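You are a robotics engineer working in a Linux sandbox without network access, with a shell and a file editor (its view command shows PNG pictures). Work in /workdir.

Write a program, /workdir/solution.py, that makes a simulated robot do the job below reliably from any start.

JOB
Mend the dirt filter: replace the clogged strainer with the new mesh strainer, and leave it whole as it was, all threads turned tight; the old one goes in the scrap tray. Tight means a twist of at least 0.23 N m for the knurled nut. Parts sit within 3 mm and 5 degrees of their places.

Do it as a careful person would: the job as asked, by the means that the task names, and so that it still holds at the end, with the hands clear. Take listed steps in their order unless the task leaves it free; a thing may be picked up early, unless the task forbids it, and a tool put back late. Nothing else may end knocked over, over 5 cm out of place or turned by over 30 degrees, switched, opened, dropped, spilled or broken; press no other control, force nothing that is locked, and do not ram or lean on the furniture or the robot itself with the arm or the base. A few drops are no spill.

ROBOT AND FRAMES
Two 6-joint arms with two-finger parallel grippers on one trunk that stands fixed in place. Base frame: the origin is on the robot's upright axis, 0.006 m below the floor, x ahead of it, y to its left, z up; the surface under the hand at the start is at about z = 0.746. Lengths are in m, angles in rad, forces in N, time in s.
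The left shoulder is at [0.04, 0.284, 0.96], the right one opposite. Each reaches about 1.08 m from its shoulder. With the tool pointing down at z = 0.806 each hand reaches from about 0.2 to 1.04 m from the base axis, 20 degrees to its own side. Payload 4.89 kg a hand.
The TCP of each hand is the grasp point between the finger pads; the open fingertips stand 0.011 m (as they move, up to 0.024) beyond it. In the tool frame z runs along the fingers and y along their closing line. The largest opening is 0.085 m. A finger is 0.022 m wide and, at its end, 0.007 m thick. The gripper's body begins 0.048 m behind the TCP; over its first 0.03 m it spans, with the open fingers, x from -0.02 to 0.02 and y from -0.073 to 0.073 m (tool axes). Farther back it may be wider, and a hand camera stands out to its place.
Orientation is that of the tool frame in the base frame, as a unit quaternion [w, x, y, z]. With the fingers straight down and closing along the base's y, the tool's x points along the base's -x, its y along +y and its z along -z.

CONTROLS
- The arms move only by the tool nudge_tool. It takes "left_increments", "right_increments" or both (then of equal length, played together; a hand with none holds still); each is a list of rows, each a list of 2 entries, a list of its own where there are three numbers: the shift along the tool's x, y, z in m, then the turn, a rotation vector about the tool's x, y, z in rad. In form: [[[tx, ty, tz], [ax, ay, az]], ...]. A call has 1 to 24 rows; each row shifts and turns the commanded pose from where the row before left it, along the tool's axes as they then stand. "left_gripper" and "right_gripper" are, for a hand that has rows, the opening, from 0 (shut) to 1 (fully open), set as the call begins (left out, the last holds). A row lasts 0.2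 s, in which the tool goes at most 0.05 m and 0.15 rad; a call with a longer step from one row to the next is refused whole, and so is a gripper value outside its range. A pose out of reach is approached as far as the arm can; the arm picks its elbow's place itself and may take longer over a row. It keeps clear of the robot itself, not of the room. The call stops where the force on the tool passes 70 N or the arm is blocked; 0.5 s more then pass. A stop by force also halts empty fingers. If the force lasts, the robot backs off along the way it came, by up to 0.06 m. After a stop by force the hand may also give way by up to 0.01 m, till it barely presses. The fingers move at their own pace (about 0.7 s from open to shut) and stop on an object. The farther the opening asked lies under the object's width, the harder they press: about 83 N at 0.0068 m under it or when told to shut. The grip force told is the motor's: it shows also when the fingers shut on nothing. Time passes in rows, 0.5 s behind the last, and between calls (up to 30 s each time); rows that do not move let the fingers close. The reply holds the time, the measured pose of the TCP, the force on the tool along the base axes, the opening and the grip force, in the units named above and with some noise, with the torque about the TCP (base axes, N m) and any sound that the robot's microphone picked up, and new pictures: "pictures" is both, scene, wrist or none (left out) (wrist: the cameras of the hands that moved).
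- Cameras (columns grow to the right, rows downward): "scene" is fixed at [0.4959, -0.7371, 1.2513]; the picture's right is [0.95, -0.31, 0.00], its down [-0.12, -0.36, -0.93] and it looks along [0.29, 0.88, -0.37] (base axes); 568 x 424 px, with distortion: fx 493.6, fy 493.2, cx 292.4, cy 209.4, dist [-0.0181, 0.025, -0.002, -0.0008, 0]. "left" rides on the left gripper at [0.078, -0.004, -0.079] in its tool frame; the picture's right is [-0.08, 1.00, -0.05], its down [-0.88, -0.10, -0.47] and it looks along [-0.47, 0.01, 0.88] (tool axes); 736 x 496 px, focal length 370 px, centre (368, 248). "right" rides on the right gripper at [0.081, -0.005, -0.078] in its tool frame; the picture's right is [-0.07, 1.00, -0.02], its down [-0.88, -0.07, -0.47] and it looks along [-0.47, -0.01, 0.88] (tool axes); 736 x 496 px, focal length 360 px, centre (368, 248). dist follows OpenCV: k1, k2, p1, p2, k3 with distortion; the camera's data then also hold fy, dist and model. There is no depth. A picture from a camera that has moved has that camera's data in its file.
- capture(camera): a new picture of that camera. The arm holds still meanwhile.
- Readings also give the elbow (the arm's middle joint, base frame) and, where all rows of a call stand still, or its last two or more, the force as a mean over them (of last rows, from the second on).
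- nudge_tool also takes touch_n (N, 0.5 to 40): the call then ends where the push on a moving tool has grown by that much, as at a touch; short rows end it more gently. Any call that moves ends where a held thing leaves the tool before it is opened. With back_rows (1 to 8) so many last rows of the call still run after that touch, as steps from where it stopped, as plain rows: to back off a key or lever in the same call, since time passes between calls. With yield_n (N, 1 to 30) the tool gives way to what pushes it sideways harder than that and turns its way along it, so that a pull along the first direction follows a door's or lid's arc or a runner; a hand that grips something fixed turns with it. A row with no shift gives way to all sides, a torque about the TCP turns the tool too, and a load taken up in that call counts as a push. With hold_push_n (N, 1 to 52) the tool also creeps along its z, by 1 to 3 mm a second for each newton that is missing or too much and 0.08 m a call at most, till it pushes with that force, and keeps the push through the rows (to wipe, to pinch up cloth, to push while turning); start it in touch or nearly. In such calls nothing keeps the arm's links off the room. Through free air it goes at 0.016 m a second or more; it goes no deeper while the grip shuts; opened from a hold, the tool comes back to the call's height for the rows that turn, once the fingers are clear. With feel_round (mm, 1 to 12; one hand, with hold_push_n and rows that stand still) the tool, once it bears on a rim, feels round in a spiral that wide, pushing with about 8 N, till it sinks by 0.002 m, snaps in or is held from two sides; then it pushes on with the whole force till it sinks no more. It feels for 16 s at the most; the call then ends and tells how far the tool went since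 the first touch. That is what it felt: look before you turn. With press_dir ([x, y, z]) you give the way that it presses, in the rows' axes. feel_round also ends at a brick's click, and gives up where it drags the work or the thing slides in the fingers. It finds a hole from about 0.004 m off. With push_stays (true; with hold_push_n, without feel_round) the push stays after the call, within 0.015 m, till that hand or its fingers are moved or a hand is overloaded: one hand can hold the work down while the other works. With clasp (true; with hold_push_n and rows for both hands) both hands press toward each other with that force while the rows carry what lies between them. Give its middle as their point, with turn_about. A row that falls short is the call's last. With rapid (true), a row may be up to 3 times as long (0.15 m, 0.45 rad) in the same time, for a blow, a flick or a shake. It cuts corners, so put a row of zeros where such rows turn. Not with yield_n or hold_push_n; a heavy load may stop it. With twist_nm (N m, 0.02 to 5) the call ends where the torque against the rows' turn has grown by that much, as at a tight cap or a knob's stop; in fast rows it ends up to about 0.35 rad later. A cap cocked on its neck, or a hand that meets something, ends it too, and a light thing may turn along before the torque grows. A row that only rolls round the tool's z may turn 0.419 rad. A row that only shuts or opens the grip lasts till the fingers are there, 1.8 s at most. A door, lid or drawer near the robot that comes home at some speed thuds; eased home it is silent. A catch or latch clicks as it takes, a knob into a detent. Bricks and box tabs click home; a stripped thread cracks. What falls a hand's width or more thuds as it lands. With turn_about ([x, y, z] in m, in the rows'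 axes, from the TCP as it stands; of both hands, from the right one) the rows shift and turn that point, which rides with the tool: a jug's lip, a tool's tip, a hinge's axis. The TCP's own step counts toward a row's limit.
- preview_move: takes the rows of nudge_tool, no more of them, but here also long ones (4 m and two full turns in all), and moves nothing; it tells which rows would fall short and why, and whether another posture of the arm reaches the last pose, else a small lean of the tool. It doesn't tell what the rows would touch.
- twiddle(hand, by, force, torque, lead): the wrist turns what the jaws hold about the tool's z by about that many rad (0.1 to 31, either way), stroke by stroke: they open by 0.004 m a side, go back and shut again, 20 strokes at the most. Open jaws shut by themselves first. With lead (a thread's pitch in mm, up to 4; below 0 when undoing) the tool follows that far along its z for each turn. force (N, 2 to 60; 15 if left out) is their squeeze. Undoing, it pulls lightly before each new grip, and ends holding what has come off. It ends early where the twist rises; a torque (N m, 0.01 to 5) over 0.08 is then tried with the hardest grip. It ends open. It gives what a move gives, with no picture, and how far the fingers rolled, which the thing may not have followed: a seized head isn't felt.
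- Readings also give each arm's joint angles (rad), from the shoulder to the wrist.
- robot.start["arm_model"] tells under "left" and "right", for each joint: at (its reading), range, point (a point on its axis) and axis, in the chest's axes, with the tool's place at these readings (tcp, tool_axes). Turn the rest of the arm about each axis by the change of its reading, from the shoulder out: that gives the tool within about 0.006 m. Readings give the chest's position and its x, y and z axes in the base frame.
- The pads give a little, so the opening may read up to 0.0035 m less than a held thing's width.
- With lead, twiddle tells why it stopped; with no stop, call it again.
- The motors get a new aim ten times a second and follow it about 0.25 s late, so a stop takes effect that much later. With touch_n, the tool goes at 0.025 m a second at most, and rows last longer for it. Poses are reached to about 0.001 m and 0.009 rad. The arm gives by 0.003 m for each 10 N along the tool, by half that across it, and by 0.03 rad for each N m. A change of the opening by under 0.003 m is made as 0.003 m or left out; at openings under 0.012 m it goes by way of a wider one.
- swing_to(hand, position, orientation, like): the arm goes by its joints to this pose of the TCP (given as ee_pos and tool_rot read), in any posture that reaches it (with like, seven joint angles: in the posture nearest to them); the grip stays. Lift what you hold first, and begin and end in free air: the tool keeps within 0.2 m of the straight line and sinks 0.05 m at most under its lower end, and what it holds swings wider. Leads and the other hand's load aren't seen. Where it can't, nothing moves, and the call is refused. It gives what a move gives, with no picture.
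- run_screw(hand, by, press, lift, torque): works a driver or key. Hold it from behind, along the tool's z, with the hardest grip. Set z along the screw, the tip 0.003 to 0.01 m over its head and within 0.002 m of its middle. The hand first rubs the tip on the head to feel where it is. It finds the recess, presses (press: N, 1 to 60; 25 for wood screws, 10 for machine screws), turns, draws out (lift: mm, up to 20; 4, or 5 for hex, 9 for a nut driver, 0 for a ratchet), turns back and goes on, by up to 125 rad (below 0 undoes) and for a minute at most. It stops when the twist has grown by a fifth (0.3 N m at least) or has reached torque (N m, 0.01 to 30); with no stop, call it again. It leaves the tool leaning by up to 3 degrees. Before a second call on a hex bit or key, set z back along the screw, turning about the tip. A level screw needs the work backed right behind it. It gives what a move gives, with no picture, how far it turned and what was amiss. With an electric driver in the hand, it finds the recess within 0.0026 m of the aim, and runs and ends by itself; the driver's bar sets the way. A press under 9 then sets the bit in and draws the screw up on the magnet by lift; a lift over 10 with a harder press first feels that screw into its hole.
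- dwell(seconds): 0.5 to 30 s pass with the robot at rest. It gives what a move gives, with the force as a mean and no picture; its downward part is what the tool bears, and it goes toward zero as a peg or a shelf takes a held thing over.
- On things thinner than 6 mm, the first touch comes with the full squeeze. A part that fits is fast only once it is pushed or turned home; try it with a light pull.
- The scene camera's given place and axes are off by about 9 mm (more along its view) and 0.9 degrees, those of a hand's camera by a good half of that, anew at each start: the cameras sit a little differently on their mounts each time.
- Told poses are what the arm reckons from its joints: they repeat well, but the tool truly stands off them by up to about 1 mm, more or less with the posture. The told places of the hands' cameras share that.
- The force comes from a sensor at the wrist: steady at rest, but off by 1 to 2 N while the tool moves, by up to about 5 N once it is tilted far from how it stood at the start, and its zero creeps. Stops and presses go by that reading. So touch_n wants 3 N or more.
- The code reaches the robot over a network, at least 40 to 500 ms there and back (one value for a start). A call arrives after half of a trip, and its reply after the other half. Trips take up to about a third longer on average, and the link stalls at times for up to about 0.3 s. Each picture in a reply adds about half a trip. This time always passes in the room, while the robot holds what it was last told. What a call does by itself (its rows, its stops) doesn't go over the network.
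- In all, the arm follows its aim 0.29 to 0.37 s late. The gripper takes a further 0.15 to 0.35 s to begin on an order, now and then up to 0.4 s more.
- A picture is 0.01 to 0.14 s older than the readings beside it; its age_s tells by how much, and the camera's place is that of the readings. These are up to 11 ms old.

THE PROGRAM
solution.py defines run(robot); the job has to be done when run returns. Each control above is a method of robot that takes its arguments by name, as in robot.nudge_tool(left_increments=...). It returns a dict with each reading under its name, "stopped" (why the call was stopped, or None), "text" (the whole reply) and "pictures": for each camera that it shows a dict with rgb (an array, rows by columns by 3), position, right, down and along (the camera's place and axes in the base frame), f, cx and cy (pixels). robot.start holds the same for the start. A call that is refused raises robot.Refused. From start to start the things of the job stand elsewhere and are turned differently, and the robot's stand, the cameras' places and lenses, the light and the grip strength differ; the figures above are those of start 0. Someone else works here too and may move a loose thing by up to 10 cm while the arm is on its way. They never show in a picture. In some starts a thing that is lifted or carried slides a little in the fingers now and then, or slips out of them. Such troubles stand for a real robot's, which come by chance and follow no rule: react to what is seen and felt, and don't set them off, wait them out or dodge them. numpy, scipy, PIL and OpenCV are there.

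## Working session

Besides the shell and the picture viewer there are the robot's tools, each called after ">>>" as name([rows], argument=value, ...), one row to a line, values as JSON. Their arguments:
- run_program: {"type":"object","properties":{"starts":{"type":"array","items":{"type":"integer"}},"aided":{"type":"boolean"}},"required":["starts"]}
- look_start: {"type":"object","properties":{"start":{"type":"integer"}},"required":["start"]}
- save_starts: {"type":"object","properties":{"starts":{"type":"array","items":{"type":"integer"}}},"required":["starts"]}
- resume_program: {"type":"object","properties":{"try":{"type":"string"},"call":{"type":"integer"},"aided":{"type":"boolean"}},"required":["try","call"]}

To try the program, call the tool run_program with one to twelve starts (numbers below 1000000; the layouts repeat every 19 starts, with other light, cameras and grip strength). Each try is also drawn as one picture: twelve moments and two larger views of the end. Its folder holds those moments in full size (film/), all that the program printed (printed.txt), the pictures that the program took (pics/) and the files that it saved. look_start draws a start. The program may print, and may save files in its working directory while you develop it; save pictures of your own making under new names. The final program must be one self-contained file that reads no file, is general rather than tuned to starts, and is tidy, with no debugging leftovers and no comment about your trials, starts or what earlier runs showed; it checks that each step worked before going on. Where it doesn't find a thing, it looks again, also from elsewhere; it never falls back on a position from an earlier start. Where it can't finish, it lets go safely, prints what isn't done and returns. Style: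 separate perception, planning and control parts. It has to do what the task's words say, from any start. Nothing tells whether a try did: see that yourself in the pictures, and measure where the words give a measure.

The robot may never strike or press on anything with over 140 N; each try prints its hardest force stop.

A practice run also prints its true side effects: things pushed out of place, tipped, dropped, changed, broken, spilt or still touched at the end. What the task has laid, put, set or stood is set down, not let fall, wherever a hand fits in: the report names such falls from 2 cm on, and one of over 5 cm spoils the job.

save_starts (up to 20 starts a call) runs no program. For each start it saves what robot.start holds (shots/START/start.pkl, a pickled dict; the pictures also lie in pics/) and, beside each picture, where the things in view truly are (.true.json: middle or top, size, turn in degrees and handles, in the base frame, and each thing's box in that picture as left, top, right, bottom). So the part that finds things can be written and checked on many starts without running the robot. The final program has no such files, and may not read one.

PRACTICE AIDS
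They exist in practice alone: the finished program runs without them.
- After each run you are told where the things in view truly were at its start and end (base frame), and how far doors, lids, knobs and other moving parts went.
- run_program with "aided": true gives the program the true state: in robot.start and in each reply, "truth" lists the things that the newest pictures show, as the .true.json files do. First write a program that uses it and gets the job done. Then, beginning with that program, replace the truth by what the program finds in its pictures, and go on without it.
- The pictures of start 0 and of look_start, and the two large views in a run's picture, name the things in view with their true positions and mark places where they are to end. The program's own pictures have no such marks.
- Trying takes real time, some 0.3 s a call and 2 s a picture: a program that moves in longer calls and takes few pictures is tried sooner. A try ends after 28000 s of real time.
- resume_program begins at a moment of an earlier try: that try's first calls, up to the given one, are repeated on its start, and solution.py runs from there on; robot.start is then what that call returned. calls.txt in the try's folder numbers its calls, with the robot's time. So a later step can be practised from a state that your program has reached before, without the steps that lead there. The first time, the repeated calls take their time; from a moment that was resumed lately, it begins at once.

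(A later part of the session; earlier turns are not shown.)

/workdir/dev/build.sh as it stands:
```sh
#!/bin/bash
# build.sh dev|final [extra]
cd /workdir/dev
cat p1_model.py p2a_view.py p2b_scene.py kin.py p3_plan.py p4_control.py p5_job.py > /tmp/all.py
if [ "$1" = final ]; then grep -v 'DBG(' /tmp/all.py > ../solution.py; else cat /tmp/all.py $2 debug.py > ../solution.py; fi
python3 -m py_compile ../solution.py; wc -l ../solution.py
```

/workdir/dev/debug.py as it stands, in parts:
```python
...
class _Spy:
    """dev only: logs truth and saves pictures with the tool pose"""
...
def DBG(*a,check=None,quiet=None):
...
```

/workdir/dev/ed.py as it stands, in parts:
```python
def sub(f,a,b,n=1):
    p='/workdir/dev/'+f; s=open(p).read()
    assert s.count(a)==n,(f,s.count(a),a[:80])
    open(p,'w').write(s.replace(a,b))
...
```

```bash
cd /workdir/dev && sed -n 330,640p p5_job.py; cat debug.py; cat dg.sh lg.sh st.py ed.py lib.py
```

```text
        def sink():
            arm.to_height(pose(home - 0.006)[0][2], step=0.004, touch_n=7)
            DBG("push", name, round((self.load_place().middle[2] - home) * 1000, 1), (self.load_place().middle - world.foot)[:2] * 1000, arm.force)
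            return self.load_place().middle[2] - home

        if level_distance(self.load_place().middle, world.foot) > 0.004:
            above = world.rod_top + world.shape(name).half + 0.008
            self.eyes.go_over(*pose(above))
            self.check_hold()
            arm.move_exactly(*pose(above))
            self.check_hold()
            arm.move_exactly(*pose(above - 0.004))
        for force in (8, 8, 25, 45):
            if sink() < slack:
                return
            arm.feel_down(force if self.load_place().middle[2] < home + 0.006 else 8, 4)
            if sink() < slack:
                return
            arm.to_height(arm.aim[2] + 0.004)
            self.check_hold()
            arm.move_exactly(*pose(self.load_place().middle[2]))
        raise Trouble(f"the {name} does not go down the rod")


class Nut:
    """Turns the nut off the rod and on again. Heights are those above its seat."""

    def __init__(self, arm, hands):
        self.arm, self.hands, self.world = arm, hands, hands.world

    def place(self, lift):
        return Place(self.world.seat("nut").middle + lift * UP, UP)

    def rolled(self, roll):
        """The tool's axes over the nut with the wrist at this roll."""
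        return self.arm.kin.posture(self.place(0).middle, -UP)[0] @ turn(UP * roll)

    def grip(self, lift, roll, squeeze):
        """Take a fresh grip with the wrist at this roll."""
        grasp = self.hands.planner.grasp_at("nut", self.place(max(lift, 0.0015)), self.rolled(roll), 0.012)
        self.arm.jaws(grasp.gap)
        self.arm.roll_to(roll)
        self.arm.move_exactly(grasp.pos, grasp.rot)
        self.arm.jaws(grasp.width - squeeze)

    def is_fast(self):
        """Pull lightly to feel whether the thread holds the nut."""
        return self.arm.to_height(self.arm.pos[2] + 0.008, step=0.001, touch_n=7)

    def undo(self, lift):
        """Unscrew the nut, and end holding it."""
        arm, world = self.arm, self.world
        pitch, free = PITCH * world.scale, THREAD * world.scale
        for stroke in range(14):
            self.grip(lift, STROKE, 0.008 if stroke % 9 == 0 else 0.005)
            rise = np.clip(free - lift, 0, pitch * STROKE / np.pi)
            arm.screw(world.foot, -2 * STROKE, rise * np.pi / STROKE)
            lift += rise
            DBG("unscrew", lift, arm.force, arm.torque[2], arm.gap)
            if lift > free - pitch / 4:
                self.hands.note_hold("nut", self.place(lift), world.shape("nut").width, (UP,))
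                if not self.is_fast():
                    return
                world.held = None
                world.stack.append("nut")
        raise Trouble("the nut does not come off")

    def start(self):
        """Set the held nut on the rod and turn it till the thread holds it. Gives its height."""
        arm, world, hands = self.arm, self.world, self.hands
        hands.put_on_rod(THREAD * world.scale, 0.002, self.rolled(-STROKE))
        arm.to_height(arm.pos[2] - 0.0015)
        world.held = None
        world.stack.append("nut")
        arm.screw(world.foot, 2 * STROKE, PITCH * world.scale, twist_nm=0.3)
        lift = hands.load_place().middle[2] - self.place(0).middle[2]
        DBG("thread", lift, arm.roll_now(), arm.force)
        if not self.is_fast():
            world.held = world.stack.pop()
            raise Trouble("the nut's thread has not caught")
        return lift

    def run_down(self, lift):
        """Screw the nut down and tighten it. Gives the twist that it bore."""
        arm, world, twist = self.arm, self.world, 0.0
        for _ in range(12):
            self.grip(lift, -STROKE, 0.004)
            start, rate = arm.aim[2], 0.125 if lift > 0.003 else 0.07
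            stopped = arm.screw(world.foot, 2 * STROKE, PITCH * world.scale, rate, twist_nm=0.2)
            lift += arm.aim[2] - start
            DBG("stroke", round(lift * 1000, 1), stopped, arm.roll_now(), arm.force, arm.torque[2])
            if stopped or lift < -0.001:
                twist = self.tighten(lift)
                if twist > TIGHT_ENOUGH:
                    break
        self.hands.let_go()
        return twist

    def tighten(self, lift):
        """Turn by small steps with the hardest grip. Gives the greatest twist that the nut bore for a while."""
        twists, borne = [0.0, 0.0], 0.0
        self.grip(lift, 0.0, 0.011)
        while len(twists) < 40 and borne < TIGHT_AIM:
            self.arm.screw(self.world.foot, 0.03, 0.0)
            twists.append(self.arm.torque[2])
            borne = max(borne, np.mean(twists[-3:]))
        DBG("tighten", self.arm.squeeze, twists[2:])
        return borne


class Job:
    """The steps of the repair, each tried again if it goes wrong."""

    def __init__(self, robot):
        self.robot, self.arm = robot, Arm(robot, "right")
        self.eyes = self.hands = self.nut = self.world = self.planner = None

    def steps(self):
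        yield "find the filter, the new strainer and the tray", None, self.look_about
        yield "take the nut off", "nut", self.take_off
        yield "measure the filter's height", "bowl", self.measure
        for name in ("bowl", "ring", "insert"):
            yield f"take the {name} off", name, self.take_off
        yield "put the clogged strainer in the scrap tray", "old strainer", self.scrap
        for name in ("new strainer", "insert", "bowl", "ring"):
            yield f"fit the {name}", name, self.fit
        yield "screw the nut on tight", "nut", self.screw_on

    def look_about(self, _):
        self.eyes = Eyes(self.robot, self.arm, Arm(self.robot, "left"))
        self.hands, self.world, self.planner = Hands(self.arm, self.eyes), self.eyes.world, self.eyes.planner
        self.nut = Nut(self.arm, self.hands)
        self.hands.feel_table()

    def persist(self, name, step):
        for _ in range(TRIES if name else 1):
            try:
                if name:
                    self.recover(name)
                return step(name)
            except Lost:
                raise
            except Trouble as trouble:
                print(f"Trouble: {trouble}.")
                DBG("TROUBLE", trouble)
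        raise Lost("it went wrong too often")

    def recover(self, name):
        """See to it that the hand is empty and the part's place is known."""
        arm, hands, world = self.arm, self.hands, self.world
        if world.held:
            self.robot.dwell(seconds=2)
            arm.rest()
        if world.held and arm.squeeze > 3:
            if level_distance(hands.load_place().middle, world.foot) < 0.015:
                hands.draw_off()
            hands.park()
            self.eyes.look_again(name)
        elif arm.squeeze > 3:
            hands.let_go()
        world.held = None
        if not world.knows(name):
            self.eyes.locate(name, arm.pos)

    def height_on_rod(self, name):
        lift = self.eyes.height_on_rod(name)
        if lift is None:
            self.world.lift(name)
            raise Trouble(f"the {name} is not to be seen on the rod")
        return lift if lift > 0.0025 else 0.0

    def measure(self, name):
        """Take the filter's size from its top without the nut, which may have sat short of tight."""
        self.world.scale += self.hands.feel_lift(name) / SEAT["nut"]

    def take_off(self, name):
        world, hands = self.world, self.hands
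        if name in world.stack:
            self.eyes.check_table()
            lift = self.height_on_rod(name)
            if name == "nut":
                self.nut.undo(hands.feel_lift(name, lift))
            else:
                hands.take_from_rod(name, pointing_down(self.planner.yaw), lift)
            if name == "insert":
                hands.draw_off_alone()
            else:
                hands.draw_off()
            hands.park()
        if name in world.loose:
            self.stand_up(name)

    def stand_up(self, name):
        """See to it that a loose part stands upright where the hand can take it from straight above."""
        world, planner = self.world, self.planner
        for _ in range(6):
            if world.stands(name) and planner.grasps(name, world.loose[name]):
                return
            grasps = (grasp for grasp, _ in planner.righting_grasps(name, world.loose[name]))
            grasp = next((g for g in grasps if planner.parking_pose(name, g.hold, g.pos, g.rot)), None)
            if grasp is None:
                raise Lost(f"the fingers cannot get at the {name}")
            self.hands.pick_up(name, grasp)
            self.hands.park()
            self.eyes.look_again(name)
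        raise Trouble(f"the {name} does not stay upright")

    def fetch(self, name):
        self.eyes.check_table()
        self.stand_up(name)
        self.hands.pick_up(name, self.planner.grasps(name, self.world.loose[name])[0])

    def scrap(self, name):
        world, planner, hands = self.world, self.planner, self.hands

        def first_for_tray(grasps):
            return next((g for g in grasps if planner.tray_pose(name, g.hold, g.pos, g.rot)), None)

        self.eyes.check_table()
        if name in world.stack:
            grasps = [planner.grasp_at(name, world.seat(name), pointing_down(planner.yaw, lean))
                      for lean in (0, 0.15, 0.3, 0.45)]
            hands.take_from_rod(name, (first_for_tray(grasps) or grasps[0]).rot, self.height_on_rod(name))
            hands.draw_off()
        elif world.in_tray(name):
            return
        else:
            if not first_for_tray(planner.grasps(name, world.loose[name], planner.LEANS)):
                self.stand_up(name)
            grasp = first_for_tray(planner.grasps(name, world.loose[name], planner.LEANS))
            if grasp is None:
                raise Lost("the tray is out of reach")
            hands.pick_up(name, grasp)
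        hands.set_down(planner.tray_pose)
        self.eyes.look_again(name)
        self.eyes.find_tray()
        if not world.in_tray(name):
            raise Trouble(f"the {name} is not in the tray")

    def fit(self, name):
        world, hands = self.world, self.hands
        if name == "ring" and world.ring_on_bowl:
            return
        if name in world.stack:
            hands.take_from_rod(name, pointing_down(self.planner.yaw), self.height_on_rod(name))
        else:
            self.fetch(name)
        hands.put_on_rod()
        self.arm.to_height(self.arm.pos[2] - 0.008, step=0.001, touch_n=15)
        hands.let_go()
        world.stack.append(name)
        if hands.feel_lift(name, self.height_on_rod(name)) > 0.0015:
            raise Trouble(f"the {name} is not down on its seat")

    def screw_on(self, name):
        if name in self.world.stack:
            lift = self.hands.feel_lift(name, self.height_on_rod(name))
        else:
            self.fetch(name)
            lift = self.nut.start()
        twist = self.nut.run_down(lift)
        lift = self.hands.feel_lift(name, self.height_on_rod(name))
        if lift > 0.0015:
            self.nut.undo(lift)
            raise Trouble("the nut did not get down to its seat")
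        if twist < TIGHT_ENOUGH:
            raise Trouble("the nut did not come tight")
        print(f"The nut is on its seat and bore {twist:.2f} N m.")

    def withdraw(self):
        """Set down what is still held, open the hand and take it out of the way."""
        arm, world = self.arm, self.world
        if world and world.held and arm.squeeze > 3:
            arm.to_height(world.floor, step=0.005, touch_n=5)
        arm.jaws(arm.gap + 0.015)
        if world:
            world.held = None
            self.eyes.go_over(*self.planner.outlook(world.foot, 0.34, back=0.2))
        else:
            arm.to_height(arm.aim[2] + 0.05)


def run(robot):
    job = Job(robot)
    steps = list(job.steps())
    try:
        while steps:
            job.persist(*steps[0][1:])
            steps.pop(0)
        print("The filter is mended.")
    except (Trouble, robot.Refused) as trouble:
        print(f"Stopped: {trouble}. Not done: {'; '.join(step[0] for step in steps)}.")
    try:
        job.withdraw()
    except (Trouble, robot.Refused) as trouble:
        print(f"The hand could not be withdrawn: {trouble}.")


import pickle as _pk, time as _time
class _Spy:
    """dev only: logs truth and saves pictures with the tool pose"""
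    def __init__(s, robot):
        s.r=robot; s.start=dict(robot.start); s.Refused=robot.Refused; s.n=0; s.T={}; s.log=[]
        if 'right_ee_pos' not in s.start or 'arm_model' not in s.start:
            s.start.update({k:v for k,v in robot.dwell(seconds=0.5).items() if k!='pictures'}); s.start.setdefault('arm_model',_ARM_MODEL)
        s.last=s.start; s.upd(s.start)
    def upd(s,r):
        for t in r.get('truth') or []:
            if 'centre' in t:
                o=s.T.get(t['name']); s.T[t['name']]=t=dict(t,n=s.n)
                if o and np.linalg.norm(np.subtract(o['centre'],t['centre']))>0.004 and not o.get('held'):
                    DBG('JUMP',t['name'],'since',o['n'],o['centre'],'->',t['centre'],t['tilt'])
                t['held']=s.last['right_grip_force']>3 and np.linalg.norm(np.subtract(t['centre'],s.last['right_ee_pos']))<0.07
    def nudge_tool(s,**k):
        r=s.r.nudge_tool(**k); s.last=r; s.n+=1
        st=r['stopped'] or ''
        if r.get('heard') or (st and 'as was asked' not in st and 'amount asked' not in st) or 'out of reach' in r['text']:
            DBG('  !! call',r['right_ee_pos'],st[:90],r.get('heard'),[l[:200] for l in r['text'].split('\n') if 'out of reach' in l])
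        s.log.append('%d t%.1f p%s f%s tz%s gap%s %s %s | %s'%(s.n,r['time'],r['right_ee_pos'],r['right_force'],r['right_torque'][2],r['right_finger_gap'],r['right_grip_force'],{a:(b if 'incr' not in a else len(b)) for a,b in k.items()},st[:70]))
        return r
    def dwell(s,**k):
        s.n+=1; s.last=s.r.dwell(**k); return s.last
    def capture(s,**k):
        r=s.r.capture(**k); s.n+=1; s.upd(r)
        p=dict(r['pictures'][k['camera']]); p['rgb']=cv2.imencode('.png',p['rgb'])[1]
        _pk.dump(dict(cam=k['camera'],pic=p,last={a:b for a,b in s.last.items() if a.startswith('right') or a=='time'},truth=dict(s.T),seen=[t['name'] for t in r.get('truth') or []]),open('cap_%04d.pkl'%s.n,'wb'))
        return r
_NAMES={'nut':'knurled nut','ring':'magnet ring','bowl':'filter bowl','insert':'swirl insert','old strainer':'clogged strainer','new strainer':'mesh strainer'}
def DBG(*a,check=None,quiet=None):
    if quiet: SPY.log[-1]=SPY.log[-1].replace(' | ',quiet+' | '); return
    t=' '.join(('%.4g'%x if isinstance(x,float) else str(x.round(1 if abs(x).max()>1.5 else 4)) if isinstance(x,np.ndarray) else str(x)) for x in a)
    if check and check[1] is not None and _NAMES[check[0]] in SPY.T:
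        T=SPY.T[_NAMES[check[0]]]; t+='  ERR %s tilt %.0f/%s'%(((check[1].middle-T['centre'])*1000).round(1),np.degrees(check[1].tilt),T['tilt'])
        if a[0] in ('hold','SLID','in hand'):
            R=Rotation.from_quat(np.roll(SPY.last['right_tool_rot'],-1)).as_matrix(); h=R.T@np.subtract(T['centre'],SPY.last['right_ee_pos'])*1000
            if a[0]!='hold' and (np.abs(h-SPY.h).max()>1.6 or T['tilt']>1): t+=' TRUESLIDE %s'%(h-SPY.h).round(1)
            SPY.h=h
    t='[%d %.0fs] '%(SPY.n,SPY.last['time'])+t
    SPY.log.append('## '+t); open('dbg.txt','a').write(t+'\n')
_run=run
def run(robot):
    global SPY
    np.set_printoptions(suppress=True,precision=4,linewidth=200)
    SPY=_Spy(robot)
    try: _run(SPY)
    finally: open('log.txt','w').write('\n'.join(SPY.log))
_ARM_MODEL= {'left': {'at': [0.14713, -0.02059, 0.00017, 1.63799, 1.61443, 1.56416, 0.15219], 'range': [[-2.96706, 2.96706], [-1.65806, 1.95477], [0.0, 0.0], [0.03491, 2.86234], [-1.15192, 4.76475], [-2.96706, 2.96706], [-3.05433, 3.05433]], 'point': [[0.06, 0.42, 0.0], [0.0398, 0.2835, 0.0], [0.0398, 0.2835, 0.0], [0.0503, 0.4144, 0.4249], [0.4377, 0.357, 0.4066], [0.4191, 0.2314, 0.4066], [0.5176, 0.2161, 0.3063]], 'axis': [[0.0, 0.0, -1.0], [0.1465, 0.9892, 0.0], [0.0, 0.0, 0.0], [0.1465, 0.9892, 0.0], [-0.1465, -0.9892, 0.0], [0.9892, -0.1465, -0.003], [0.004, 0.0061, 1.0]], 'slides': [False, False, False, False, False, False, False], 'tcp': [0.517, 0.2152, 0.1643], 'tool_axes': [[-1.0, -0.0051, 0.004], [-0.0051, 1.0, -0.0061], [-0.004, -0.0061, -1.0]]}, 'right': {'at': [0.00855, 0.13998, 0.0, 1.39557, 1.53694, 1.56957, 0.00942], 'range': [[-2.96706, 2.96706], [-1.65806, 1.95477], [0.0, 0.0], [0.03491, 2.86234], [-1.15192, 4.76475], [-2.96706, 2.96706], [-3.05433, 3.05433]], 'point': [[0.06, -0.42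, 0.0], [0.0588, -0.282, 0.0], [0.0588, -0.282, 0.0], [0.1192, -0.4125, 0.4208], [0.511, -0.4091, 0.4346], [0.5099, -0.2821, 0.4346], [0.61, -0.2811, 0.3348]], 'axis': [[0.0, 0.0, 1.0], [-0.0086, 1.0, 0.0], [0.0, 0.0, 0.0], [-0.0086, 1.0, 0.0], [0.0086, -1.0, 0.0], [-1.0, -0.0086, -0.0013], [0.0013, 0.0013, -1.0]], 'slides': [False, False, False, False, False, False, False], 'tcp': [0.6102, -0.281, 0.1927], 'tool_axes': [[-1.0, 0.0009, -0.0013], [0.0009, 1.0, 0.0013], [0.0013, 0.0013, -1.0]]}}
#!/bin/bash
# dg.sh run [grep]
sed 's/np.float64//g; s/Place(middle=array//; s/axis=array//; s/  */ /g; s/\(\.[0-9][0-9][0-9]\)[0-9]*/\1/g' /workdir/runs/$1/dbg.txt | grep -E "${2:-.}" | cut -c1-${3:-150}
#!/bin/bash
# lg.sh run a b
awk -v a=$2 -v b=$3 '($1+0)>=a && ($1+0)<=b' /workdir/runs/$1/log.txt | sed "s/'right_increments'/n/; s/'left_increments'/L/; s/'right_gripper': \(....\)[0-9]*/g \1/" | cut -c1-170
import sys,glob,re,numpy as np
S={}
for f in sorted(sum([glob.glob(f'/workdir/runs/{a}*/dbg.txt') for a in sys.argv[1:]],[])):
    r=f.split('/')[-2].split('start')[1]
    for l in open(f):
        m=re.search(r'\] (on rod) ([a-z ]+) \S+ (\S+)',l) or re.search(r'\] (approach) ([a-z ]+) (\S+)',l) or re.search(r'\] (hold) ([a-z ]+) \[.*?\] (\S+)',l) or re.search(r'\] (closer) ([a-z ]+) Place.*\)\) (\S+)',l) or re.search(r'\] (in) (tray) (\S+)',l)
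        if m: S.setdefault((m[1],m[2]),[]).append((float(m[3]),r))
for k,v in sorted(S.items()):
    v.sort(); print(k,len(v),'med %.2f'%v[len(v)//2][0],' '.join('%.2f(%s)'%x for x in v[:7]))
def sub(f,a,b,n=1):
    p='/workdir/dev/'+f; s=open(p).read()
    assert s.count(a)==n,(f,s.count(a),a[:80])
    open(p,'w').write(s.replace(a,b))
def between(f,a,b,new):
    """replace from a up to (not including) b"""
    p='/workdir/dev/'+f; s=open(p).read()
    assert s.count(a)==1,(f,s.count(a),a[:80])
    i=s.index(a); j=s.index(b,i+len(a)) if b else len(s)
    open(p,'w').write(s[:i]+new+s[j:])
import glob,os
from load import *
for f in ['p1_model.py','p2a_view.py','p2b_scene.py','kin.py','p3_plan.py']:
    if os.path.exists('/workdir/dev/'+f): exec(compile(open('/workdir/dev/'+f).read(),'/workdir/dev/'+f,'exec'))
np.set_printoptions(suppress=True,precision=4,linewidth=200)
def mk(d,m): return View(d['pic'],m,d['pos'],d['rot'],d['gap'])
def draw(v,items,raw,sc=2):
    im=cv2.resize((raw*(0.6+0.4*v.clear[...,None])+(1-v.clear[...,None])*[0,40,0]).astype(np.uint8),None,fx=sc,fy=sc,interpolation=cv2.INTER_CUBIC)
    for sh,pl in items:
        p,n,k=visible_edges(sh,pl,v)
        for q,kk in zip(v.project(p),k): cv2.circle(im,tuple(((q+0.5)*sc-0.5).round().astype(int).tolist()),1,[(0,255,0),(0,255,255),(255,0,255)][kk],-1)
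    return im
import re
NAMES={'nut':'knurled nut','ring':'magnet ring','bowl':'filter bowl','insert':'swirl insert','old strainer':'clogged strainer','new strainer':'mesh strainer'}
class Run:
    def __init__(s,run):
        s.run=run; s.dbg=open(f'/workdir/runs/{run}/dbg.txt').read().split('\n')
        l=[x for x in s.dbg if 'calib' in x][1]
        s.m=Mount(); s.m.set(np.array([float(x) for x in re.findall(r'float64\((.*?)\)',l)]))
        top=np.array(re.findall(r'calib \[(.*?)\]',l)[0].split(),float)
        t=[x for x in s.dbg if '] table' in x][0].split()
        s.w=World(at_height(top,float(t[3])),float(t[5]))
        s.ns=[int(f[-8:-4]) for f in sorted(glob.glob(f'/workdir/runs/{run}/cap_*.pkl'))]
    def d(s,n): return load(f'/workdir/runs/{s.run}/cap_{n:04d}.pkl')
    def v(s,n):
        d=s.d(n); v=mk(d,s.m); v.d=d; return v
def crop(v,items,centre,half=90,sc=3):
    im=draw(v,items,v.d['pic']['rgb'],sc); c=(v.project(centre)*sc).astype(int)+half*sc
    im=cv2.copyMakeBorder(im,*[half*sc]*4,cv2.BORDER_CONSTANT); c=np.clip(c,half*sc,np.array(im.shape[1::-1])-half*sc)
    return im[c[1]-half*sc:c[1]+half*sc,c[0]-half*sc:c[0]+half*sc]
```

```bash
cd /workdir/dev && python3 st.py 035; ./dg.sh 035_start30 'TROUBLE|search|closer|!!|JUMP|set down' 200; mkdir -p /workdir/bak && cp -r /workdir/dev /workdir/bak/dev_035; ./build.sh final; nproc
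```

```text
('approach', 'bowl') 21 med 0.88 0.78(37) 0.78(37) 0.79(37) 0.79(29) 0.84(29) 0.84(29) 0.85(30)
('approach', 'insert') 21 med 0.99 0.90(37) 0.94(24) 0.94(37) 0.95(30) 0.96(24) 0.96(23) 0.97(26)
('approach', 'new strainer') 21 med 0.95 0.85(26) 0.85(31) 0.90(26) 0.91(29) 0.92(24) 0.92(37) 0.92(31)
('approach', 'nut') 30 med 0.99 0.85(31) 0.86(30) 0.86(30) 0.87(29) 0.88(30) 0.89(30) 0.89(30)
('closer', 'new strainer') 7 med 0.90 0.87(31) 0.88(37) 0.89(26) 0.90(30) 0.90(29) 0.94(23) 0.97(24)
('closer', 'nut') 3 med 0.94 0.90(30) 0.94(30) 0.95(30)
('closer', 'old strainer') 7 med 0.95 0.94(31) 0.94(26) 0.94(37) 0.95(29) 0.95(24) 0.96(23) 0.96(30)
('hold', 'bowl') 14 med 0.85 0.70(29) 0.70(37) 0.78(30) 0.82(23) 0.84(26) 0.84(31) 0.84(37)
('hold', 'insert') 14 med 1.00 0.77(23) 0.79(24) 0.79(26) 0.81(29) 0.84(30) 0.85(37) 0.86(31)
('hold', 'new strainer') 7 med 0.91 0.75(37) 0.82(26) 0.90(31) 0.91(29) 0.92(30) 0.93(23) 0.93(24)
('hold', 'nut') 22 med 0.99 0.84(23) 0.86(30) 0.87(30) 0.93(24) 0.94(24) 0.94(24) 0.94(29)
('hold', 'old strainer') 7 med 0.84 0.73(37) 0.77(30) 0.79(24) 0.84(26) 0.84(31) 0.89(29) 0.92(23)
('on rod', 'bowl with ring') 14 med 0.96 0.92(29) 0.93(37) 0.93(29) 0.94(26) 0.94(31) 0.94(31) 0.94(23)
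('on rod', 'insert') 14 med 0.98 0.97(31) 0.97(29) 0.97(29) 0.97(31) 0.97(23) 0.97(30) 0.97(26)
('on rod', 'new strainer') 7 med 0.94 0.89(26) 0.92(31) 0.94(37) 0.94(29) 0.94(23) 0.96(30) 0.97(24)
('on rod', 'nut') 16 med 0.98 0.00(30) 0.00(30) 0.96(29) 0.96(26) 0.96(26) 0.97(23) 0.98(24)
('on rod', 'old strainer') 14 med 0.92 0.88(31) 0.89(23) 0.89(29) 0.89(24) 0.90(30) 0.90(31) 0.91(29)
[47 86s] search new strainer ([ 0.872, -0.182, 0.766 ]), ([-0.021, 0.016, 0.999])) 0.836 ERR [1.1 0.1 1. ] tilt 2/0
[58 130s] closer new strainer ([ 0.871, -0.182, 0.765]), ([ 0.009, -0.012 , 0.999])) 0.899 ERR [0.4 0.1 0.2] tilt 1/0
[121 307s] JUMP knurled nut since 73 [0.853, -0.085, 0.885] -> [0.853, -0.085, 0.892] 0
[139 352s] set down nut [0.484 0.181 0.538] ([ 0.733, -0.104, 0.743]), ([-0.000, 0.000, 1. ]))
[177 429s] set down bowl [1.365 0.565 0.205 ] ([ 0.708, -0.004, 0.784]), ([-0.001, -0.000, 1. ]))
[214 498s] set down insert [0.457 0.539 0.239] ([ 0.748, -0.199, 0.746]), ([-0.001, -0.000, 1. ]))
[245 560s] set down old strainer [ 0.735 0.549 -0.574] ([0.822, 0.159, 0.769]), ([0.001 , 0.000, 1. ]))
[259 591s] closer old strainer ([0.824, 0.160, 0.769]), ([-0.002, -0.000, 1. ])) 0.962 ERR [ 0.6 -0.4 1.2] tilt 0/0
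[430 924s] !! call [0.756, -0.100, 0.877] stopped in row 10 (right hand): the held thing left the tool; the commanded pose is now th None []
[430 924s] TROUBLE the part slipped out of the fingers
[449 962s] search nut ([ 0.740, -0.133, 0.739]), ([ 0.055, -0.009, 0.998])) 0.900 ERR [ 1.6 0.3 -2.1] tilt 3/180
[459 993s] closer nut ([ 0.739, -0.133, 0.742]), ([ 0.018, 0.009, -0.999])) 0.900 ERR [0.7 0.3 0.8] tilt 179/180
[485 1047s] !! call [0.743, -0.148, 0.762] stopped in row 5 (right hand): the held thing left the tool; the commanded pose is now the None []
[485 1047s] TROUBLE the part slipped out of the fingers
[504 1083s] search nut ([ 0.726, -0.133, 0.750]), ([-0.321, 0.946, -0.007])) 0.903 ERR [ 1.7 -0.3 0.3] tilt 90/90
[514 1118s] closer nut ([ 0.725, -0.133 , 0.751]), ([-0.305, 0.952, 0.002])) 0.936 ERR [ 0.3 -0. 1.7] tilt 90/90
[542 1175s] set down nut [ 0.2 0.9 -2.3] ([ 0.718, -0.119, 0.746]), ([-0.000, 0.001, 1. ]))
[556 1203s] closer nut ([ 0.717, -0.117, 0.744]), ([ 0.002, -0.000, 1. ])) 0.950 ERR [0.9 0.5 2.3] tilt 0/0
1964 ../solution.py
2
```

>>> run_program(starts=[38,39,40,41,44,46,47,51,52,53,54,55])

```text
start 38: the program ran to its end; ended at 1009 s after 529 calls; force stops 0; side effects: none; picture: runs/036_start38/film.png
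truly, at the start (base frame, m): mesh strainer middle [0.69, -0.218, 0.778], turned 155.0 degrees; filter bowl middle [0.774, 0.0, 0.837], turned -81.0 degrees; magnet ring middle [0.774, 0.0, 0.89], turned -81.0 degrees; knurled nut middle [0.774, 0.0, 0.906], turned -81.0 degrees; scrap tray top [0.757, 0.212, 0.75], turned -71.0 degrees
truly, at the end (base frame, m): mesh strainer middle [0.774, 0.0, 0.825], turned 155.0 degrees; filter bowl middle [0.774, 0.0, 0.837], turned -80.0 degrees; magnet ring middle [0.773, 0.0, 0.89], turned -80.0 degrees; knurled nut middle [0.774, 0.0, 0.906], turned 107.0 degrees; clogged strainer middle [0.758, 0.212, 0.782], turned -82.0 degrees; scrap tray top [0.757, 0.212, 0.75], turned -71.0 degrees
Trouble: the part slipped out of the fingers.
The nut is on its seat and bore 0.63 N m.
The filter is mended.

start 39: the program ran to its end; ended at 1242 s after 591 calls; force stops 0; side effects: none; picture: runs/036_start39/film.png
truly, at the start (base frame, m): mesh strainer middle [0.626, -0.214, 0.77], turned -94.0 degrees; filter bowl middle [0.794, -0.01, 0.826], turned -96.0 degrees; magnet ring middle [0.794, -0.01, 0.875], turned -96.0 degrees; knurled nut middle [0.794, -0.01, 0.891], turned -96.0 degrees; scrap tray top [0.833, 0.205, 0.743], turned -82.0 degrees; scrap tray middle [0.833, 0.205, 0.754], turned -82.0 degrees
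truly, at the end (base frame, m): filter bowl middle [0.793, -0.01, 0.826], turned -96.0 degrees; magnet ring middle [0.793, -0.01, 0.875], turned -96.0 degrees; knurled nut middle [0.794, -0.01, 0.891], turned 44.0 degrees; clogged strainer middle [0.834, 0.205, 0.774], turned -95.0 degrees; scrap tray top [0.833, 0.205, 0.743], turned -82.0 degrees
Trouble: the part slipped out of the fingers.
The nut is on its seat and bore 0.68 N m.
The filter is mended.

start 40: the program ran to its end; ended at 1089 s after 605 calls; force stops 0; side effects: none; picture: runs/036_start40/film.png
truly, at the start (base frame, m): mesh strainer middle [0.515, -0.237, 0.782], turned -13.0 degrees; filter bowl middle [0.633, -0.093, 0.841], turned -95.0 degrees; magnet ring middle [0.633, -0.093, 0.893], turned -95.0 degrees; knurled nut middle [0.633, -0.093, 0.909], turned -95.0 degrees; scrap tray top [0.628, 0.135, 0.754], turned -92.0 degrees; scrap tray middle [0.628, 0.135, 0.766], turned -92.0 degrees
truly, at the end (base frame, m): mesh strainer middle [0.633, -0.092, 0.828], turned -20.0 degrees; filter bowl middle [0.632, -0.092, 0.841], turned -95.0 degrees; magnet ring middle [0.632, -0.092, 0.893], turned -95.0 degrees; knurled nut middle [0.633, -0.093, 0.909], turned 35.0 degrees; clogged strainer middle [0.631, 0.135, 0.786], turned -94.0 degrees; scrap tray top [0.628, 0.135, 0.754], turned -92.0 degrees
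Trouble: the new strainer does not go down the rod.
The nut is on its seat and bore 0.62 N m.
The filter is mended.

start 41: the program ran to its end; ended at 1050 s after 517 calls; force stops 0; side effects: none; picture: runs/036_start41/film.png
truly, at the start (base frame, m): mesh strainer middle [0.503, -0.126, 0.764], turned -178.0 degrees; filter bowl middle [0.661, -0.082, 0.817], turned -94.0 degrees; magnet ring middle [0.661, -0.082, 0.864], turned -94.0 degrees; knurled nut middle [0.661, -0.082, 0.88], turned -98.0 degrees; scrap tray top [0.675, 0.118, 0.739], turned -93.0 degrees; scrap tray middle [0.675, 0.118, 0.751], turned -93.0 degrees
truly, at the end (base frame, m): filter bowl middle [0.662, -0.082, 0.817], turned -94.0 degrees; magnet ring middle [0.662, -0.082, 0.864], turned -94.0 degrees; knurled nut middle [0.661, -0.082, 0.879], turned -137.0 degrees; clogged strainer middle [0.674, 0.116, 0.768], turned -93.0 degrees; scrap tray top [0.675, 0.119, 0.739], turned -93.0 degrees
The nut is on its seat and bore 0.66 N m.
The filter is mended.

start 44: the program ran to its end; ended at 1163 s after 541 calls; force stops 0; side effects: none; picture: runs/036_start44/film.png
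truly, at the start (base frame, m): mesh strainer middle [0.599, -0.275, 0.765], turned -84.0 degrees; filter bowl middle [0.671, -0.141, 0.818], turned -98.0 degrees; magnet ring middle [0.671, -0.141, 0.863], turned -98.0 degrees; knurled nut middle [0.671, -0.141, 0.877], turned -98.0 degrees; scrap tray top [0.717, 0.066, 0.742], turned -79.0 degrees; scrap tray middle [0.717, 0.066, 0.753], turned -79.0 degrees; leaflet middle [0.936, -0.163, 0.875], turned -95.0 degrees
truly, at the end (base frame, m): mesh strainer middle [0.671, -0.142, 0.806], turned -84.0 degrees; filter bowl middle [0.67, -0.141, 0.818], turned -98.0 degrees; magnet ring middle [0.67, -0.141, 0.863], turned -98.0 degrees; knurled nut middle [0.671, -0.141, 0.877], turned 71.0 degrees; clogged strainer middle [0.72, 0.068, 0.77], turned -98.0 degrees; scrap tray top [0.717, 0.066, 0.742], turned -79.0 degrees
The nut is on its seat and bore 0.62 N m.
The filter is mended.

start 46: the program did not end by itself; ended at 69 s after 44 calls; force stops 0; side effects: none; picture: runs/036_start46/film.png
truly, at the start (base frame, m): mesh strainer middle [0.739, -0.006, 0.777], turned -53.0 degrees; filter bowl middle [0.62, 0.044, 0.829], turned -85.0 degrees; magnet ring middle [0.62, 0.044, 0.875], turned -85.0 degrees; knurled nut middle [0.62, 0.044, 0.89], turned -80.0 degrees; scrap tray top [0.58, 0.264, 0.753], turned -88.0 degrees; scrap tray middle [0.58, 0.264, 0.763], turned -88.0 degrees
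truly, at the end (base frame, m): mesh strainer middle [0.739, -0.006, 0.777], turned -53.0 degrees; filter bowl middle [0.62, 0.044, 0.829], turned -85.0 degrees; magnet ring middle [0.62, 0.044, 0.875], turned -85.0 degrees; knurled nut middle [0.62, 0.044, 0.89], turned -80.0 degrees; scrap tray top [0.58, 0.264, 0.753], turned -88.0 degrees; leaflet middle [0.916, -0.056, 0.881], turned -79.0 degrees

start 47: the program ran to its end; ended at 2087 s after 860 calls; force stops 0; side effects: none; picture: runs/036_start47/film.png
truly, at the start (base frame, m): mesh strainer middle [0.447, -0.184, 0.763], turned 33.0 degrees; filter bowl middle [0.576, -0.18, 0.821], turned -94.0 degrees; magnet ring middle [0.576, -0.18, 0.872], turned -94.0 degrees; knurled nut middle [0.576, -0.18, 0.888], turned 49.0 degrees; scrap tray top [0.575, 0.066, 0.735], turned -92.0 degrees
truly, at the end (base frame, m): mesh strainer middle [0.577, -0.18, 0.809], turned 33.0 degrees; filter bowl middle [0.576, -0.18, 0.821], turned -87.0 degrees; magnet ring middle [0.576, -0.18, 0.872], turned 51.0 degrees; knurled nut middle [0.576, -0.18, 0.888], turned -33.0 degrees; clogged strainer middle [0.572, 0.062, 0.767], turned -88.0 degrees; scrap tray top [0.575, 0.066, 0.735], turned -92.0 degrees
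Trouble: the part slipped out of the fingers.
Trouble: the part slipped out of the fingers.
Trouble: the part slipped out of the fingers.
The nut is on its seat and bore 0.62 N m.
The filter is mended.

start 51: the program ran to its end; ended at 976 s after 571 calls; force stops 0; side effects: none; picture: runs/036_start51/film.png
truly, at the start (base frame, m): mesh strainer middle [0.764, -0.142, 0.772], turned 107.0 degrees; filter bowl middle [0.703, -0.085, 0.827], turned -100.0 degrees; magnet ring middle [0.703, -0.085, 0.875], turned -100.0 degrees; knurled nut middle [0.703, -0.085, 0.89], turned -77.0 degrees; scrap tray top [0.748, 0.127, 0.747], turned -85.0 degrees; leaflet middle [0.976, -0.192, 0.867], turned -84.0 degrees
truly, at the end (base frame, m): filter bowl middle [0.704, -0.085, 0.827], turned -101.0 degrees; magnet ring middle [0.704, -0.085, 0.875], turned -101.0 degrees; knurled nut middle [0.703, -0.085, 0.889], turned -112.0 degrees; clogged strainer middle [0.749, 0.126, 0.776], turned -97.0 degrees; scrap tray top [0.748, 0.127, 0.747], turned -85.0 degrees
The nut is on its seat and bore 0.54 N m.
The filter is mended.

start 52: the program ran to its end; ended at 1030 s after 502 calls; force stops 0; side effects: none; picture: runs/036_start52/film.png
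truly, at the start (base frame, m): mesh strainer middle [0.863, -0.138, 0.763], turned -125.0 degrees; filter bowl middle [0.728, -0.09, 0.816], turned -97.0 degrees; magnet ring middle [0.728, -0.09, 0.862], turned -97.0 degrees; knurled nut middle [0.728, -0.09, 0.877], turned -82.0 degrees; scrap tray top [0.771, 0.152, 0.739], turned -90.0 degrees; scrap tray middle [0.771, 0.152, 0.751], turned -90.0 degrees
truly, at the end (base frame, m): filter bowl middle [0.727, -0.09, 0.816], turned -97.0 degrees; magnet ring middle [0.727, -0.09, 0.862], turned -97.0 degrees; knurled nut middle [0.728, -0.09, 0.876], turned 124.0 degrees; clogged strainer middle [0.769, 0.154, 0.768], turned -97.0 degrees; scrap tray top [0.771, 0.152, 0.739], turned -90.0 degrees
The nut is on its seat and bore 0.64 N m.
The filter is mended.

start 53: the program ran to its end; ended at 951 s after 514 calls; force stops 0; side effects: none; picture: runs/036_start53/film.png
truly, at the start (base frame, m): mesh strainer middle [0.818, -0.099, 0.776], turned 114.0 degrees; filter bowl middle [0.688, -0.132, 0.834], turned -82.0 degrees; magnet ring middle [0.688, -0.132, 0.885], turned -82.0 degrees; knurled nut middle [0.688, -0.132, 0.901], turned -82.0 degrees; scrap tray top [0.644, 0.074, 0.749], turned -71.0 degrees
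truly, at the end (base frame, m): mesh strainer middle [0.689, -0.132, 0.822], turned 114.0 degrees; filter bowl middle [0.689, -0.131, 0.834], turned -82.0 degrees; magnet ring middle [0.689, -0.132, 0.885], turned -82.0 degrees; knurled nut middle [0.688, -0.132, 0.901], turned 174.0 degrees; clogged strainer middle [0.645, 0.073, 0.78], turned -82.0 degrees; scrap tray top [0.644, 0.074, 0.749], turned -71.0 degrees; scrap tray middle [0.644, 0.074, 0.76], turned -71.0 degrees
The nut is on its seat and bore 0.66 N m.
The filter is mended.

start 54: the program ran to its end; ended at 1068 s after 554 calls; force stops 0; side effects: none; picture: runs/036_start54/film.png
truly, at the start (base frame, m): mesh strainer middle [0.546, -0.2, 0.777], turned -53.0 degrees; filter bowl middle [0.66, 0.037, 0.833], turned -77.0 degrees; magnet ring middle [0.66, 0.037, 0.881], turned -77.0 degrees; knurled nut middle [0.66, 0.037, 0.896], turned -77.0 degrees; scrap tray top [0.602, 0.277, 0.752], turned -71.0 degrees; scrap tray middle [0.602, 0.277, 0.763], turned -71.0 degrees
truly, at the end (base frame, m): mesh strainer middle [0.66, 0.037, 0.821], turned -51.0 degrees; filter bowl middle [0.66, 0.037, 0.833], turned -77.0 degrees; magnet ring middle [0.66, 0.037, 0.881], turned -77.0 degrees; knurled nut middle [0.66, 0.037, 0.896], turned -150.0 degrees; clogged strainer middle [0.599, 0.277, 0.781], turned -78.0 degrees; scrap tray top [0.602, 0.277, 0.752], turned -71.0 degrees
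The nut is on its seat and bore 0.61 N m.
The filter is mended.

start 55: the program ran to its end; ended at 983 s after 551 calls; force stops 0; side effects: none; picture: runs/036_start55/film.png
truly, at the start (base frame, m): mesh strainer middle [0.535, -0.091, 0.77], turned 75.0 degrees; filter bowl middle [0.666, -0.118, 0.827], turned -96.0 degrees; magnet ring middle [0.666, -0.118, 0.876], turned -96.0 degrees; knurled nut middle [0.666, -0.118, 0.891], turned -96.0 degrees; scrap tray top [0.697, 0.092, 0.744], turned -112.0 degrees; scrap tray middle [0.697, 0.092, 0.754], turned -112.0 degrees
truly, at the end (base frame, m): mesh strainer middle [0.666, -0.118, 0.815], turned 75.0 degrees; filter bowl middle [0.666, -0.118, 0.827], turned -96.0 degrees; magnet ring middle [0.666, -0.118, 0.876], turned -96.0 degrees; knurled nut middle [0.666, -0.118, 0.891], turned 134.0 degrees; clogged strainer middle [0.7, 0.089, 0.774], turned -96.0 degrees; scrap tray top [0.697, 0.092, 0.744], turned -112.0 degrees
The nut is on its seat and bore 0.64 N m.
The filter is mended.
```

```bash
cd /workdir/runs/036_start46 && ls -la . pics | head -60; cat printed.txt; tail -8 calls.txt | cut -c1-300
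```

```text
.:
total 1504
drwxr-xr-x  4 agent agent    4096 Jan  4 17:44 .
drwxr-xr-x 74 agent agent    4096 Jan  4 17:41 ..
-rw-r--r--  1 agent agent     869 Jan  1  1970 calls.txt
drwxr-xr-x  2 agent agent    4096 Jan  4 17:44 film
-rw-r--r--  1 agent agent 1425012 Jan  1  1970 film.png
drwxr-xr-x  2 agent agent    4096 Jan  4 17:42 pics
-rw-r--r--  1 agent agent       0 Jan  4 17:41 printed.txt
-rw-r--r--  1 agent agent   93578 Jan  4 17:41 solution.py

pics:
total 8204
drwxr-xr-x 2 agent agent   4096 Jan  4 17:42 .
drwxr-xr-x 4 agent agent   4096 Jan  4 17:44 ..
-rw-r--r-- 1 agent agent    197 Jan  1  1970 000_left.json
-rw-r--r-- 1 agent agent 429379 Jan  1  1970 000_left.png
-rw-r--r-- 1 agent agent    199 Jan  1  1970 000_right.json
-rw-r--r-- 1 agent agent 534795 Jan  1  1970 000_right.png
-rw-r--r-- 1 agent agent    278 Jan  1  1970 000_scene.json
-rw-r--r-- 1 agent agent 356476 Jan  1  1970 000_scene.png
-rw-r--r-- 1 agent agent    199 Jan  1  1970 004_right.json
-rw-r--r-- 1 agent agent 535444 Jan  1  1970 004_right.png
-rw-r--r-- 1 agent agent    197 Jan  1  1970 008_right.json
-rw-r--r-- 1 agent agent 560888 Jan  1  1970 008_right.png
-rw-r--r-- 1 agent agent    197 Jan  1  1970 012_right.json
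-rw-r--r-- 1 agent agent 534968 Jan  1  1970 012_right.png
-rw-r--r-- 1 agent agent    200 Jan  1  1970 015_right.json
-rw-r--r-- 1 agent agent 567021 Jan  1  1970 015_right.png
-rw-r--r-- 1 agent agent    202 Jan  1  1970 019_right.json
-rw-r--r-- 1 agent agent 531582 Jan  1  1970 019_right.png
-rw-r--r-- 1 agent agent    198 Jan  1  1970 023_right.json
-rw-r--r-- 1 agent agent 533553 Jan  1  1970 023_right.png
-rw-r--r-- 1 agent agent    201 Jan  1  1970 027_right.json
-rw-r--r-- 1 agent agent 527065 Jan  1  1970 027_right.png
-rw-r--r-- 1 agent agent    201 Jan  1  1970 031_right.json
-rw-r--r-- 1 agent agent 517362 Jan  1  1970 031_right.png
-rw-r--r-- 1 agent agent    197 Jan  1  1970 035_right.json
-rw-r--r-- 1 agent agent 539827 Jan  1  1970 035_right.png
-rw-r--r-- 1 agent agent    198 Jan  1  1970 038_right.json
-rw-r--r-- 1 agent agent 536115 Jan  1  1970 038_right.png
-rw-r--r-- 1 agent agent    198 Jan  1  1970 047_right.json
-rw-r--r-- 1 agent agent 528009 Jan  1  1970 047_right.png
-rw-r--r-- 1 agent agent    198 Jan  1  1970 051_right.json
-rw-r--r-- 1 agent agent 518204 Jan  1  1970 051_right.png
-rw-r--r-- 1 agent agent    198 Jan  1  1970 054_right.json
-rw-r--r-- 1 agent agent 552347 Jan  1  1970 054_right.png
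37 61.0 s nudge_tool
38 61.2 s capture
39 63.3 s nudge_tool
40 64.5 s nudge_tool
41 64.7 s capture
42 67.0 s nudge_tool
43 68.2 s nudge_tool
44 68.4 s capture
```

View /workdir/runs/036_start46/film.png

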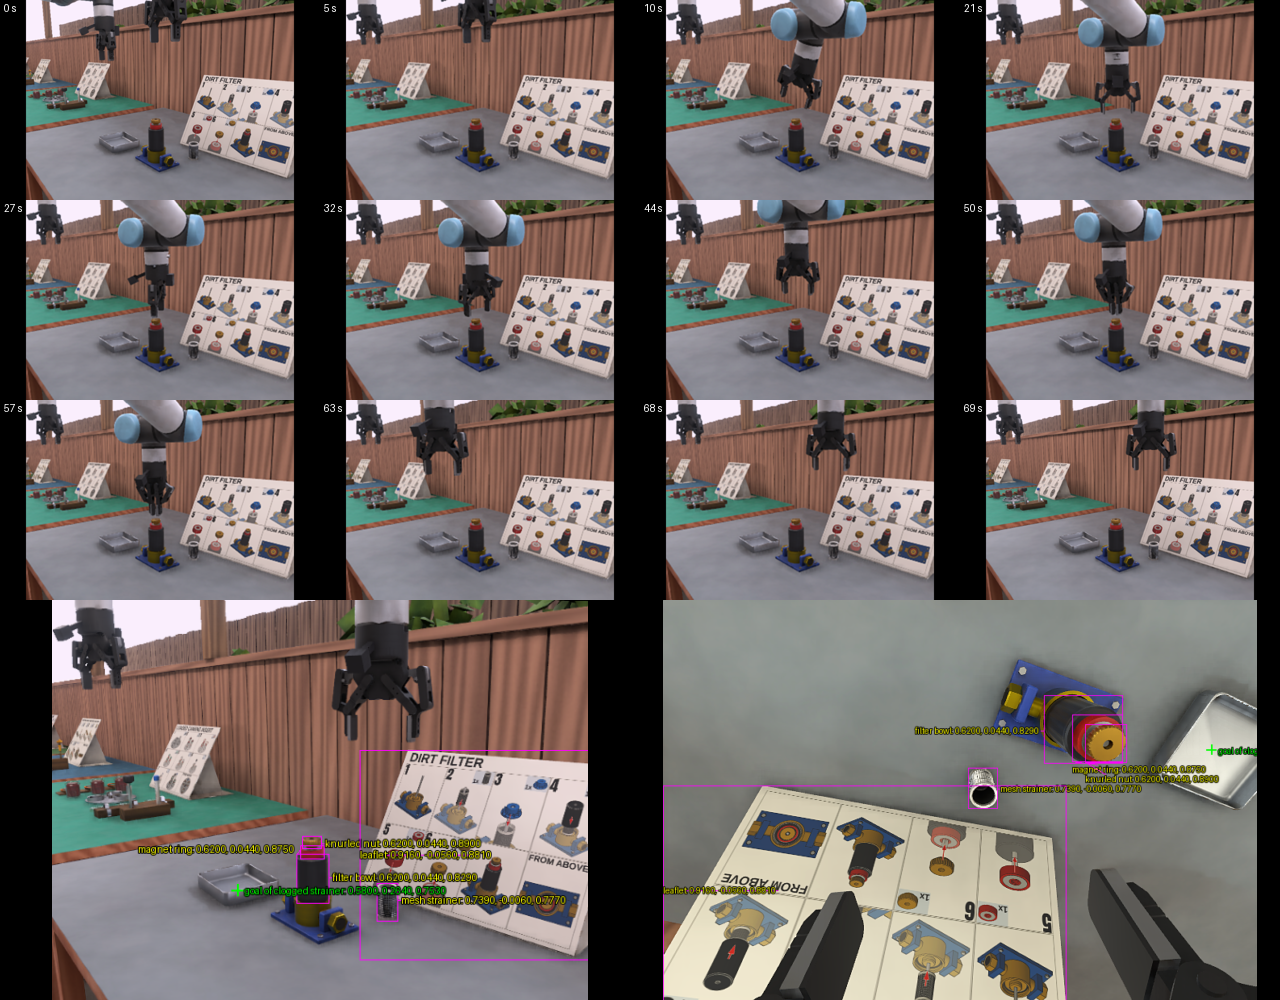

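```bash
cd /workdir/dev && python3 - <<'E'
from ed import *
sub('debug.py',"""    def nudge_tool(s,**k):
        r=s.r.nudge_tool(**k); s.last=r; s.n+=1
""","""    def cpu(s):
        import resource
        d=_time.process_time()-getattr(s,'t0',_time.process_time())
        if d>8: DBG('  CPU',d,'rss MB',resource.getrusage(resource.RUSAGE_SELF).ru_maxrss//1024)
    def nudge_tool(s,**k):
        s.cpu()
        r=s.r.nudge_tool(**k); s.last=r; s.n+=1; s.t0=_time.process_time()
""")
sub('debug.py',"""    SPY=_Spy(robot)
""","""    SPY=_Spy(robot)
    import faulthandler,resource; faulthandler.enable(open('fault.txt','w')); faulthandler.dump_traceback_later(20,repeat=True,file=open('stack.txt','w'))
    DBG('limits',[(n,resource.getrlimit(getattr(resource,n))) for n in ('RLIMIT_AS','RLIMIT_CPU','RLIMIT_DATA','RLIMIT_RSS')])
""")
E
./build.sh dev; cat load.py; free -g
```

```text
2043 ../solution.py
import pickle,glob,cv2,numpy as np
from scipy.spatial.transform import Rotation
def load(f):
    d=pickle.load(open(f,'rb')); d['pic']['rgb']=cv2.imdecode(d['pic']['rgb'],cv2.IMREAD_COLOR); d['file']=f
    l=d['last']; d['pos']=np.array(l['right_ee_pos']); d['rot']=Rotation.from_quat(np.roll(l['right_tool_rot'],-1)).as_matrix(); d['gap']=l['right_finger_gap']
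    return d
def caps(run): return [load(f) for f in sorted(glob.glob(f'/workdir/runs/{run}/cap_*.pkl'))]
def sheet(ims,cols,out,sc=1.0):
    ims=[cv2.resize(i,None,fx=sc,fy=sc,interpolation=cv2.INTER_AREA if sc<1 else cv2.INTER_CUBIC) for i in ims]
    h=max(i.shape[0] for i in ims); w=max(i.shape[1] for i in ims)
    M=np.zeros((-(-len(ims)//cols)*h,cols*w,3),np.uint8)
    for k,i in enumerate(ims): M[k//cols*h:k//cols*h+i.shape[0],k%cols*w:k%cols*w+i.shape[1]]=i if i.ndim==3 else i[...,None]
    cv2.imwrite('/workdir/pics/'+out,M[...,::-1])
               total        used        free      shared  buff/cache   available
Mem:               3           0           3           0           0           3
Swap:              0           0           0
```

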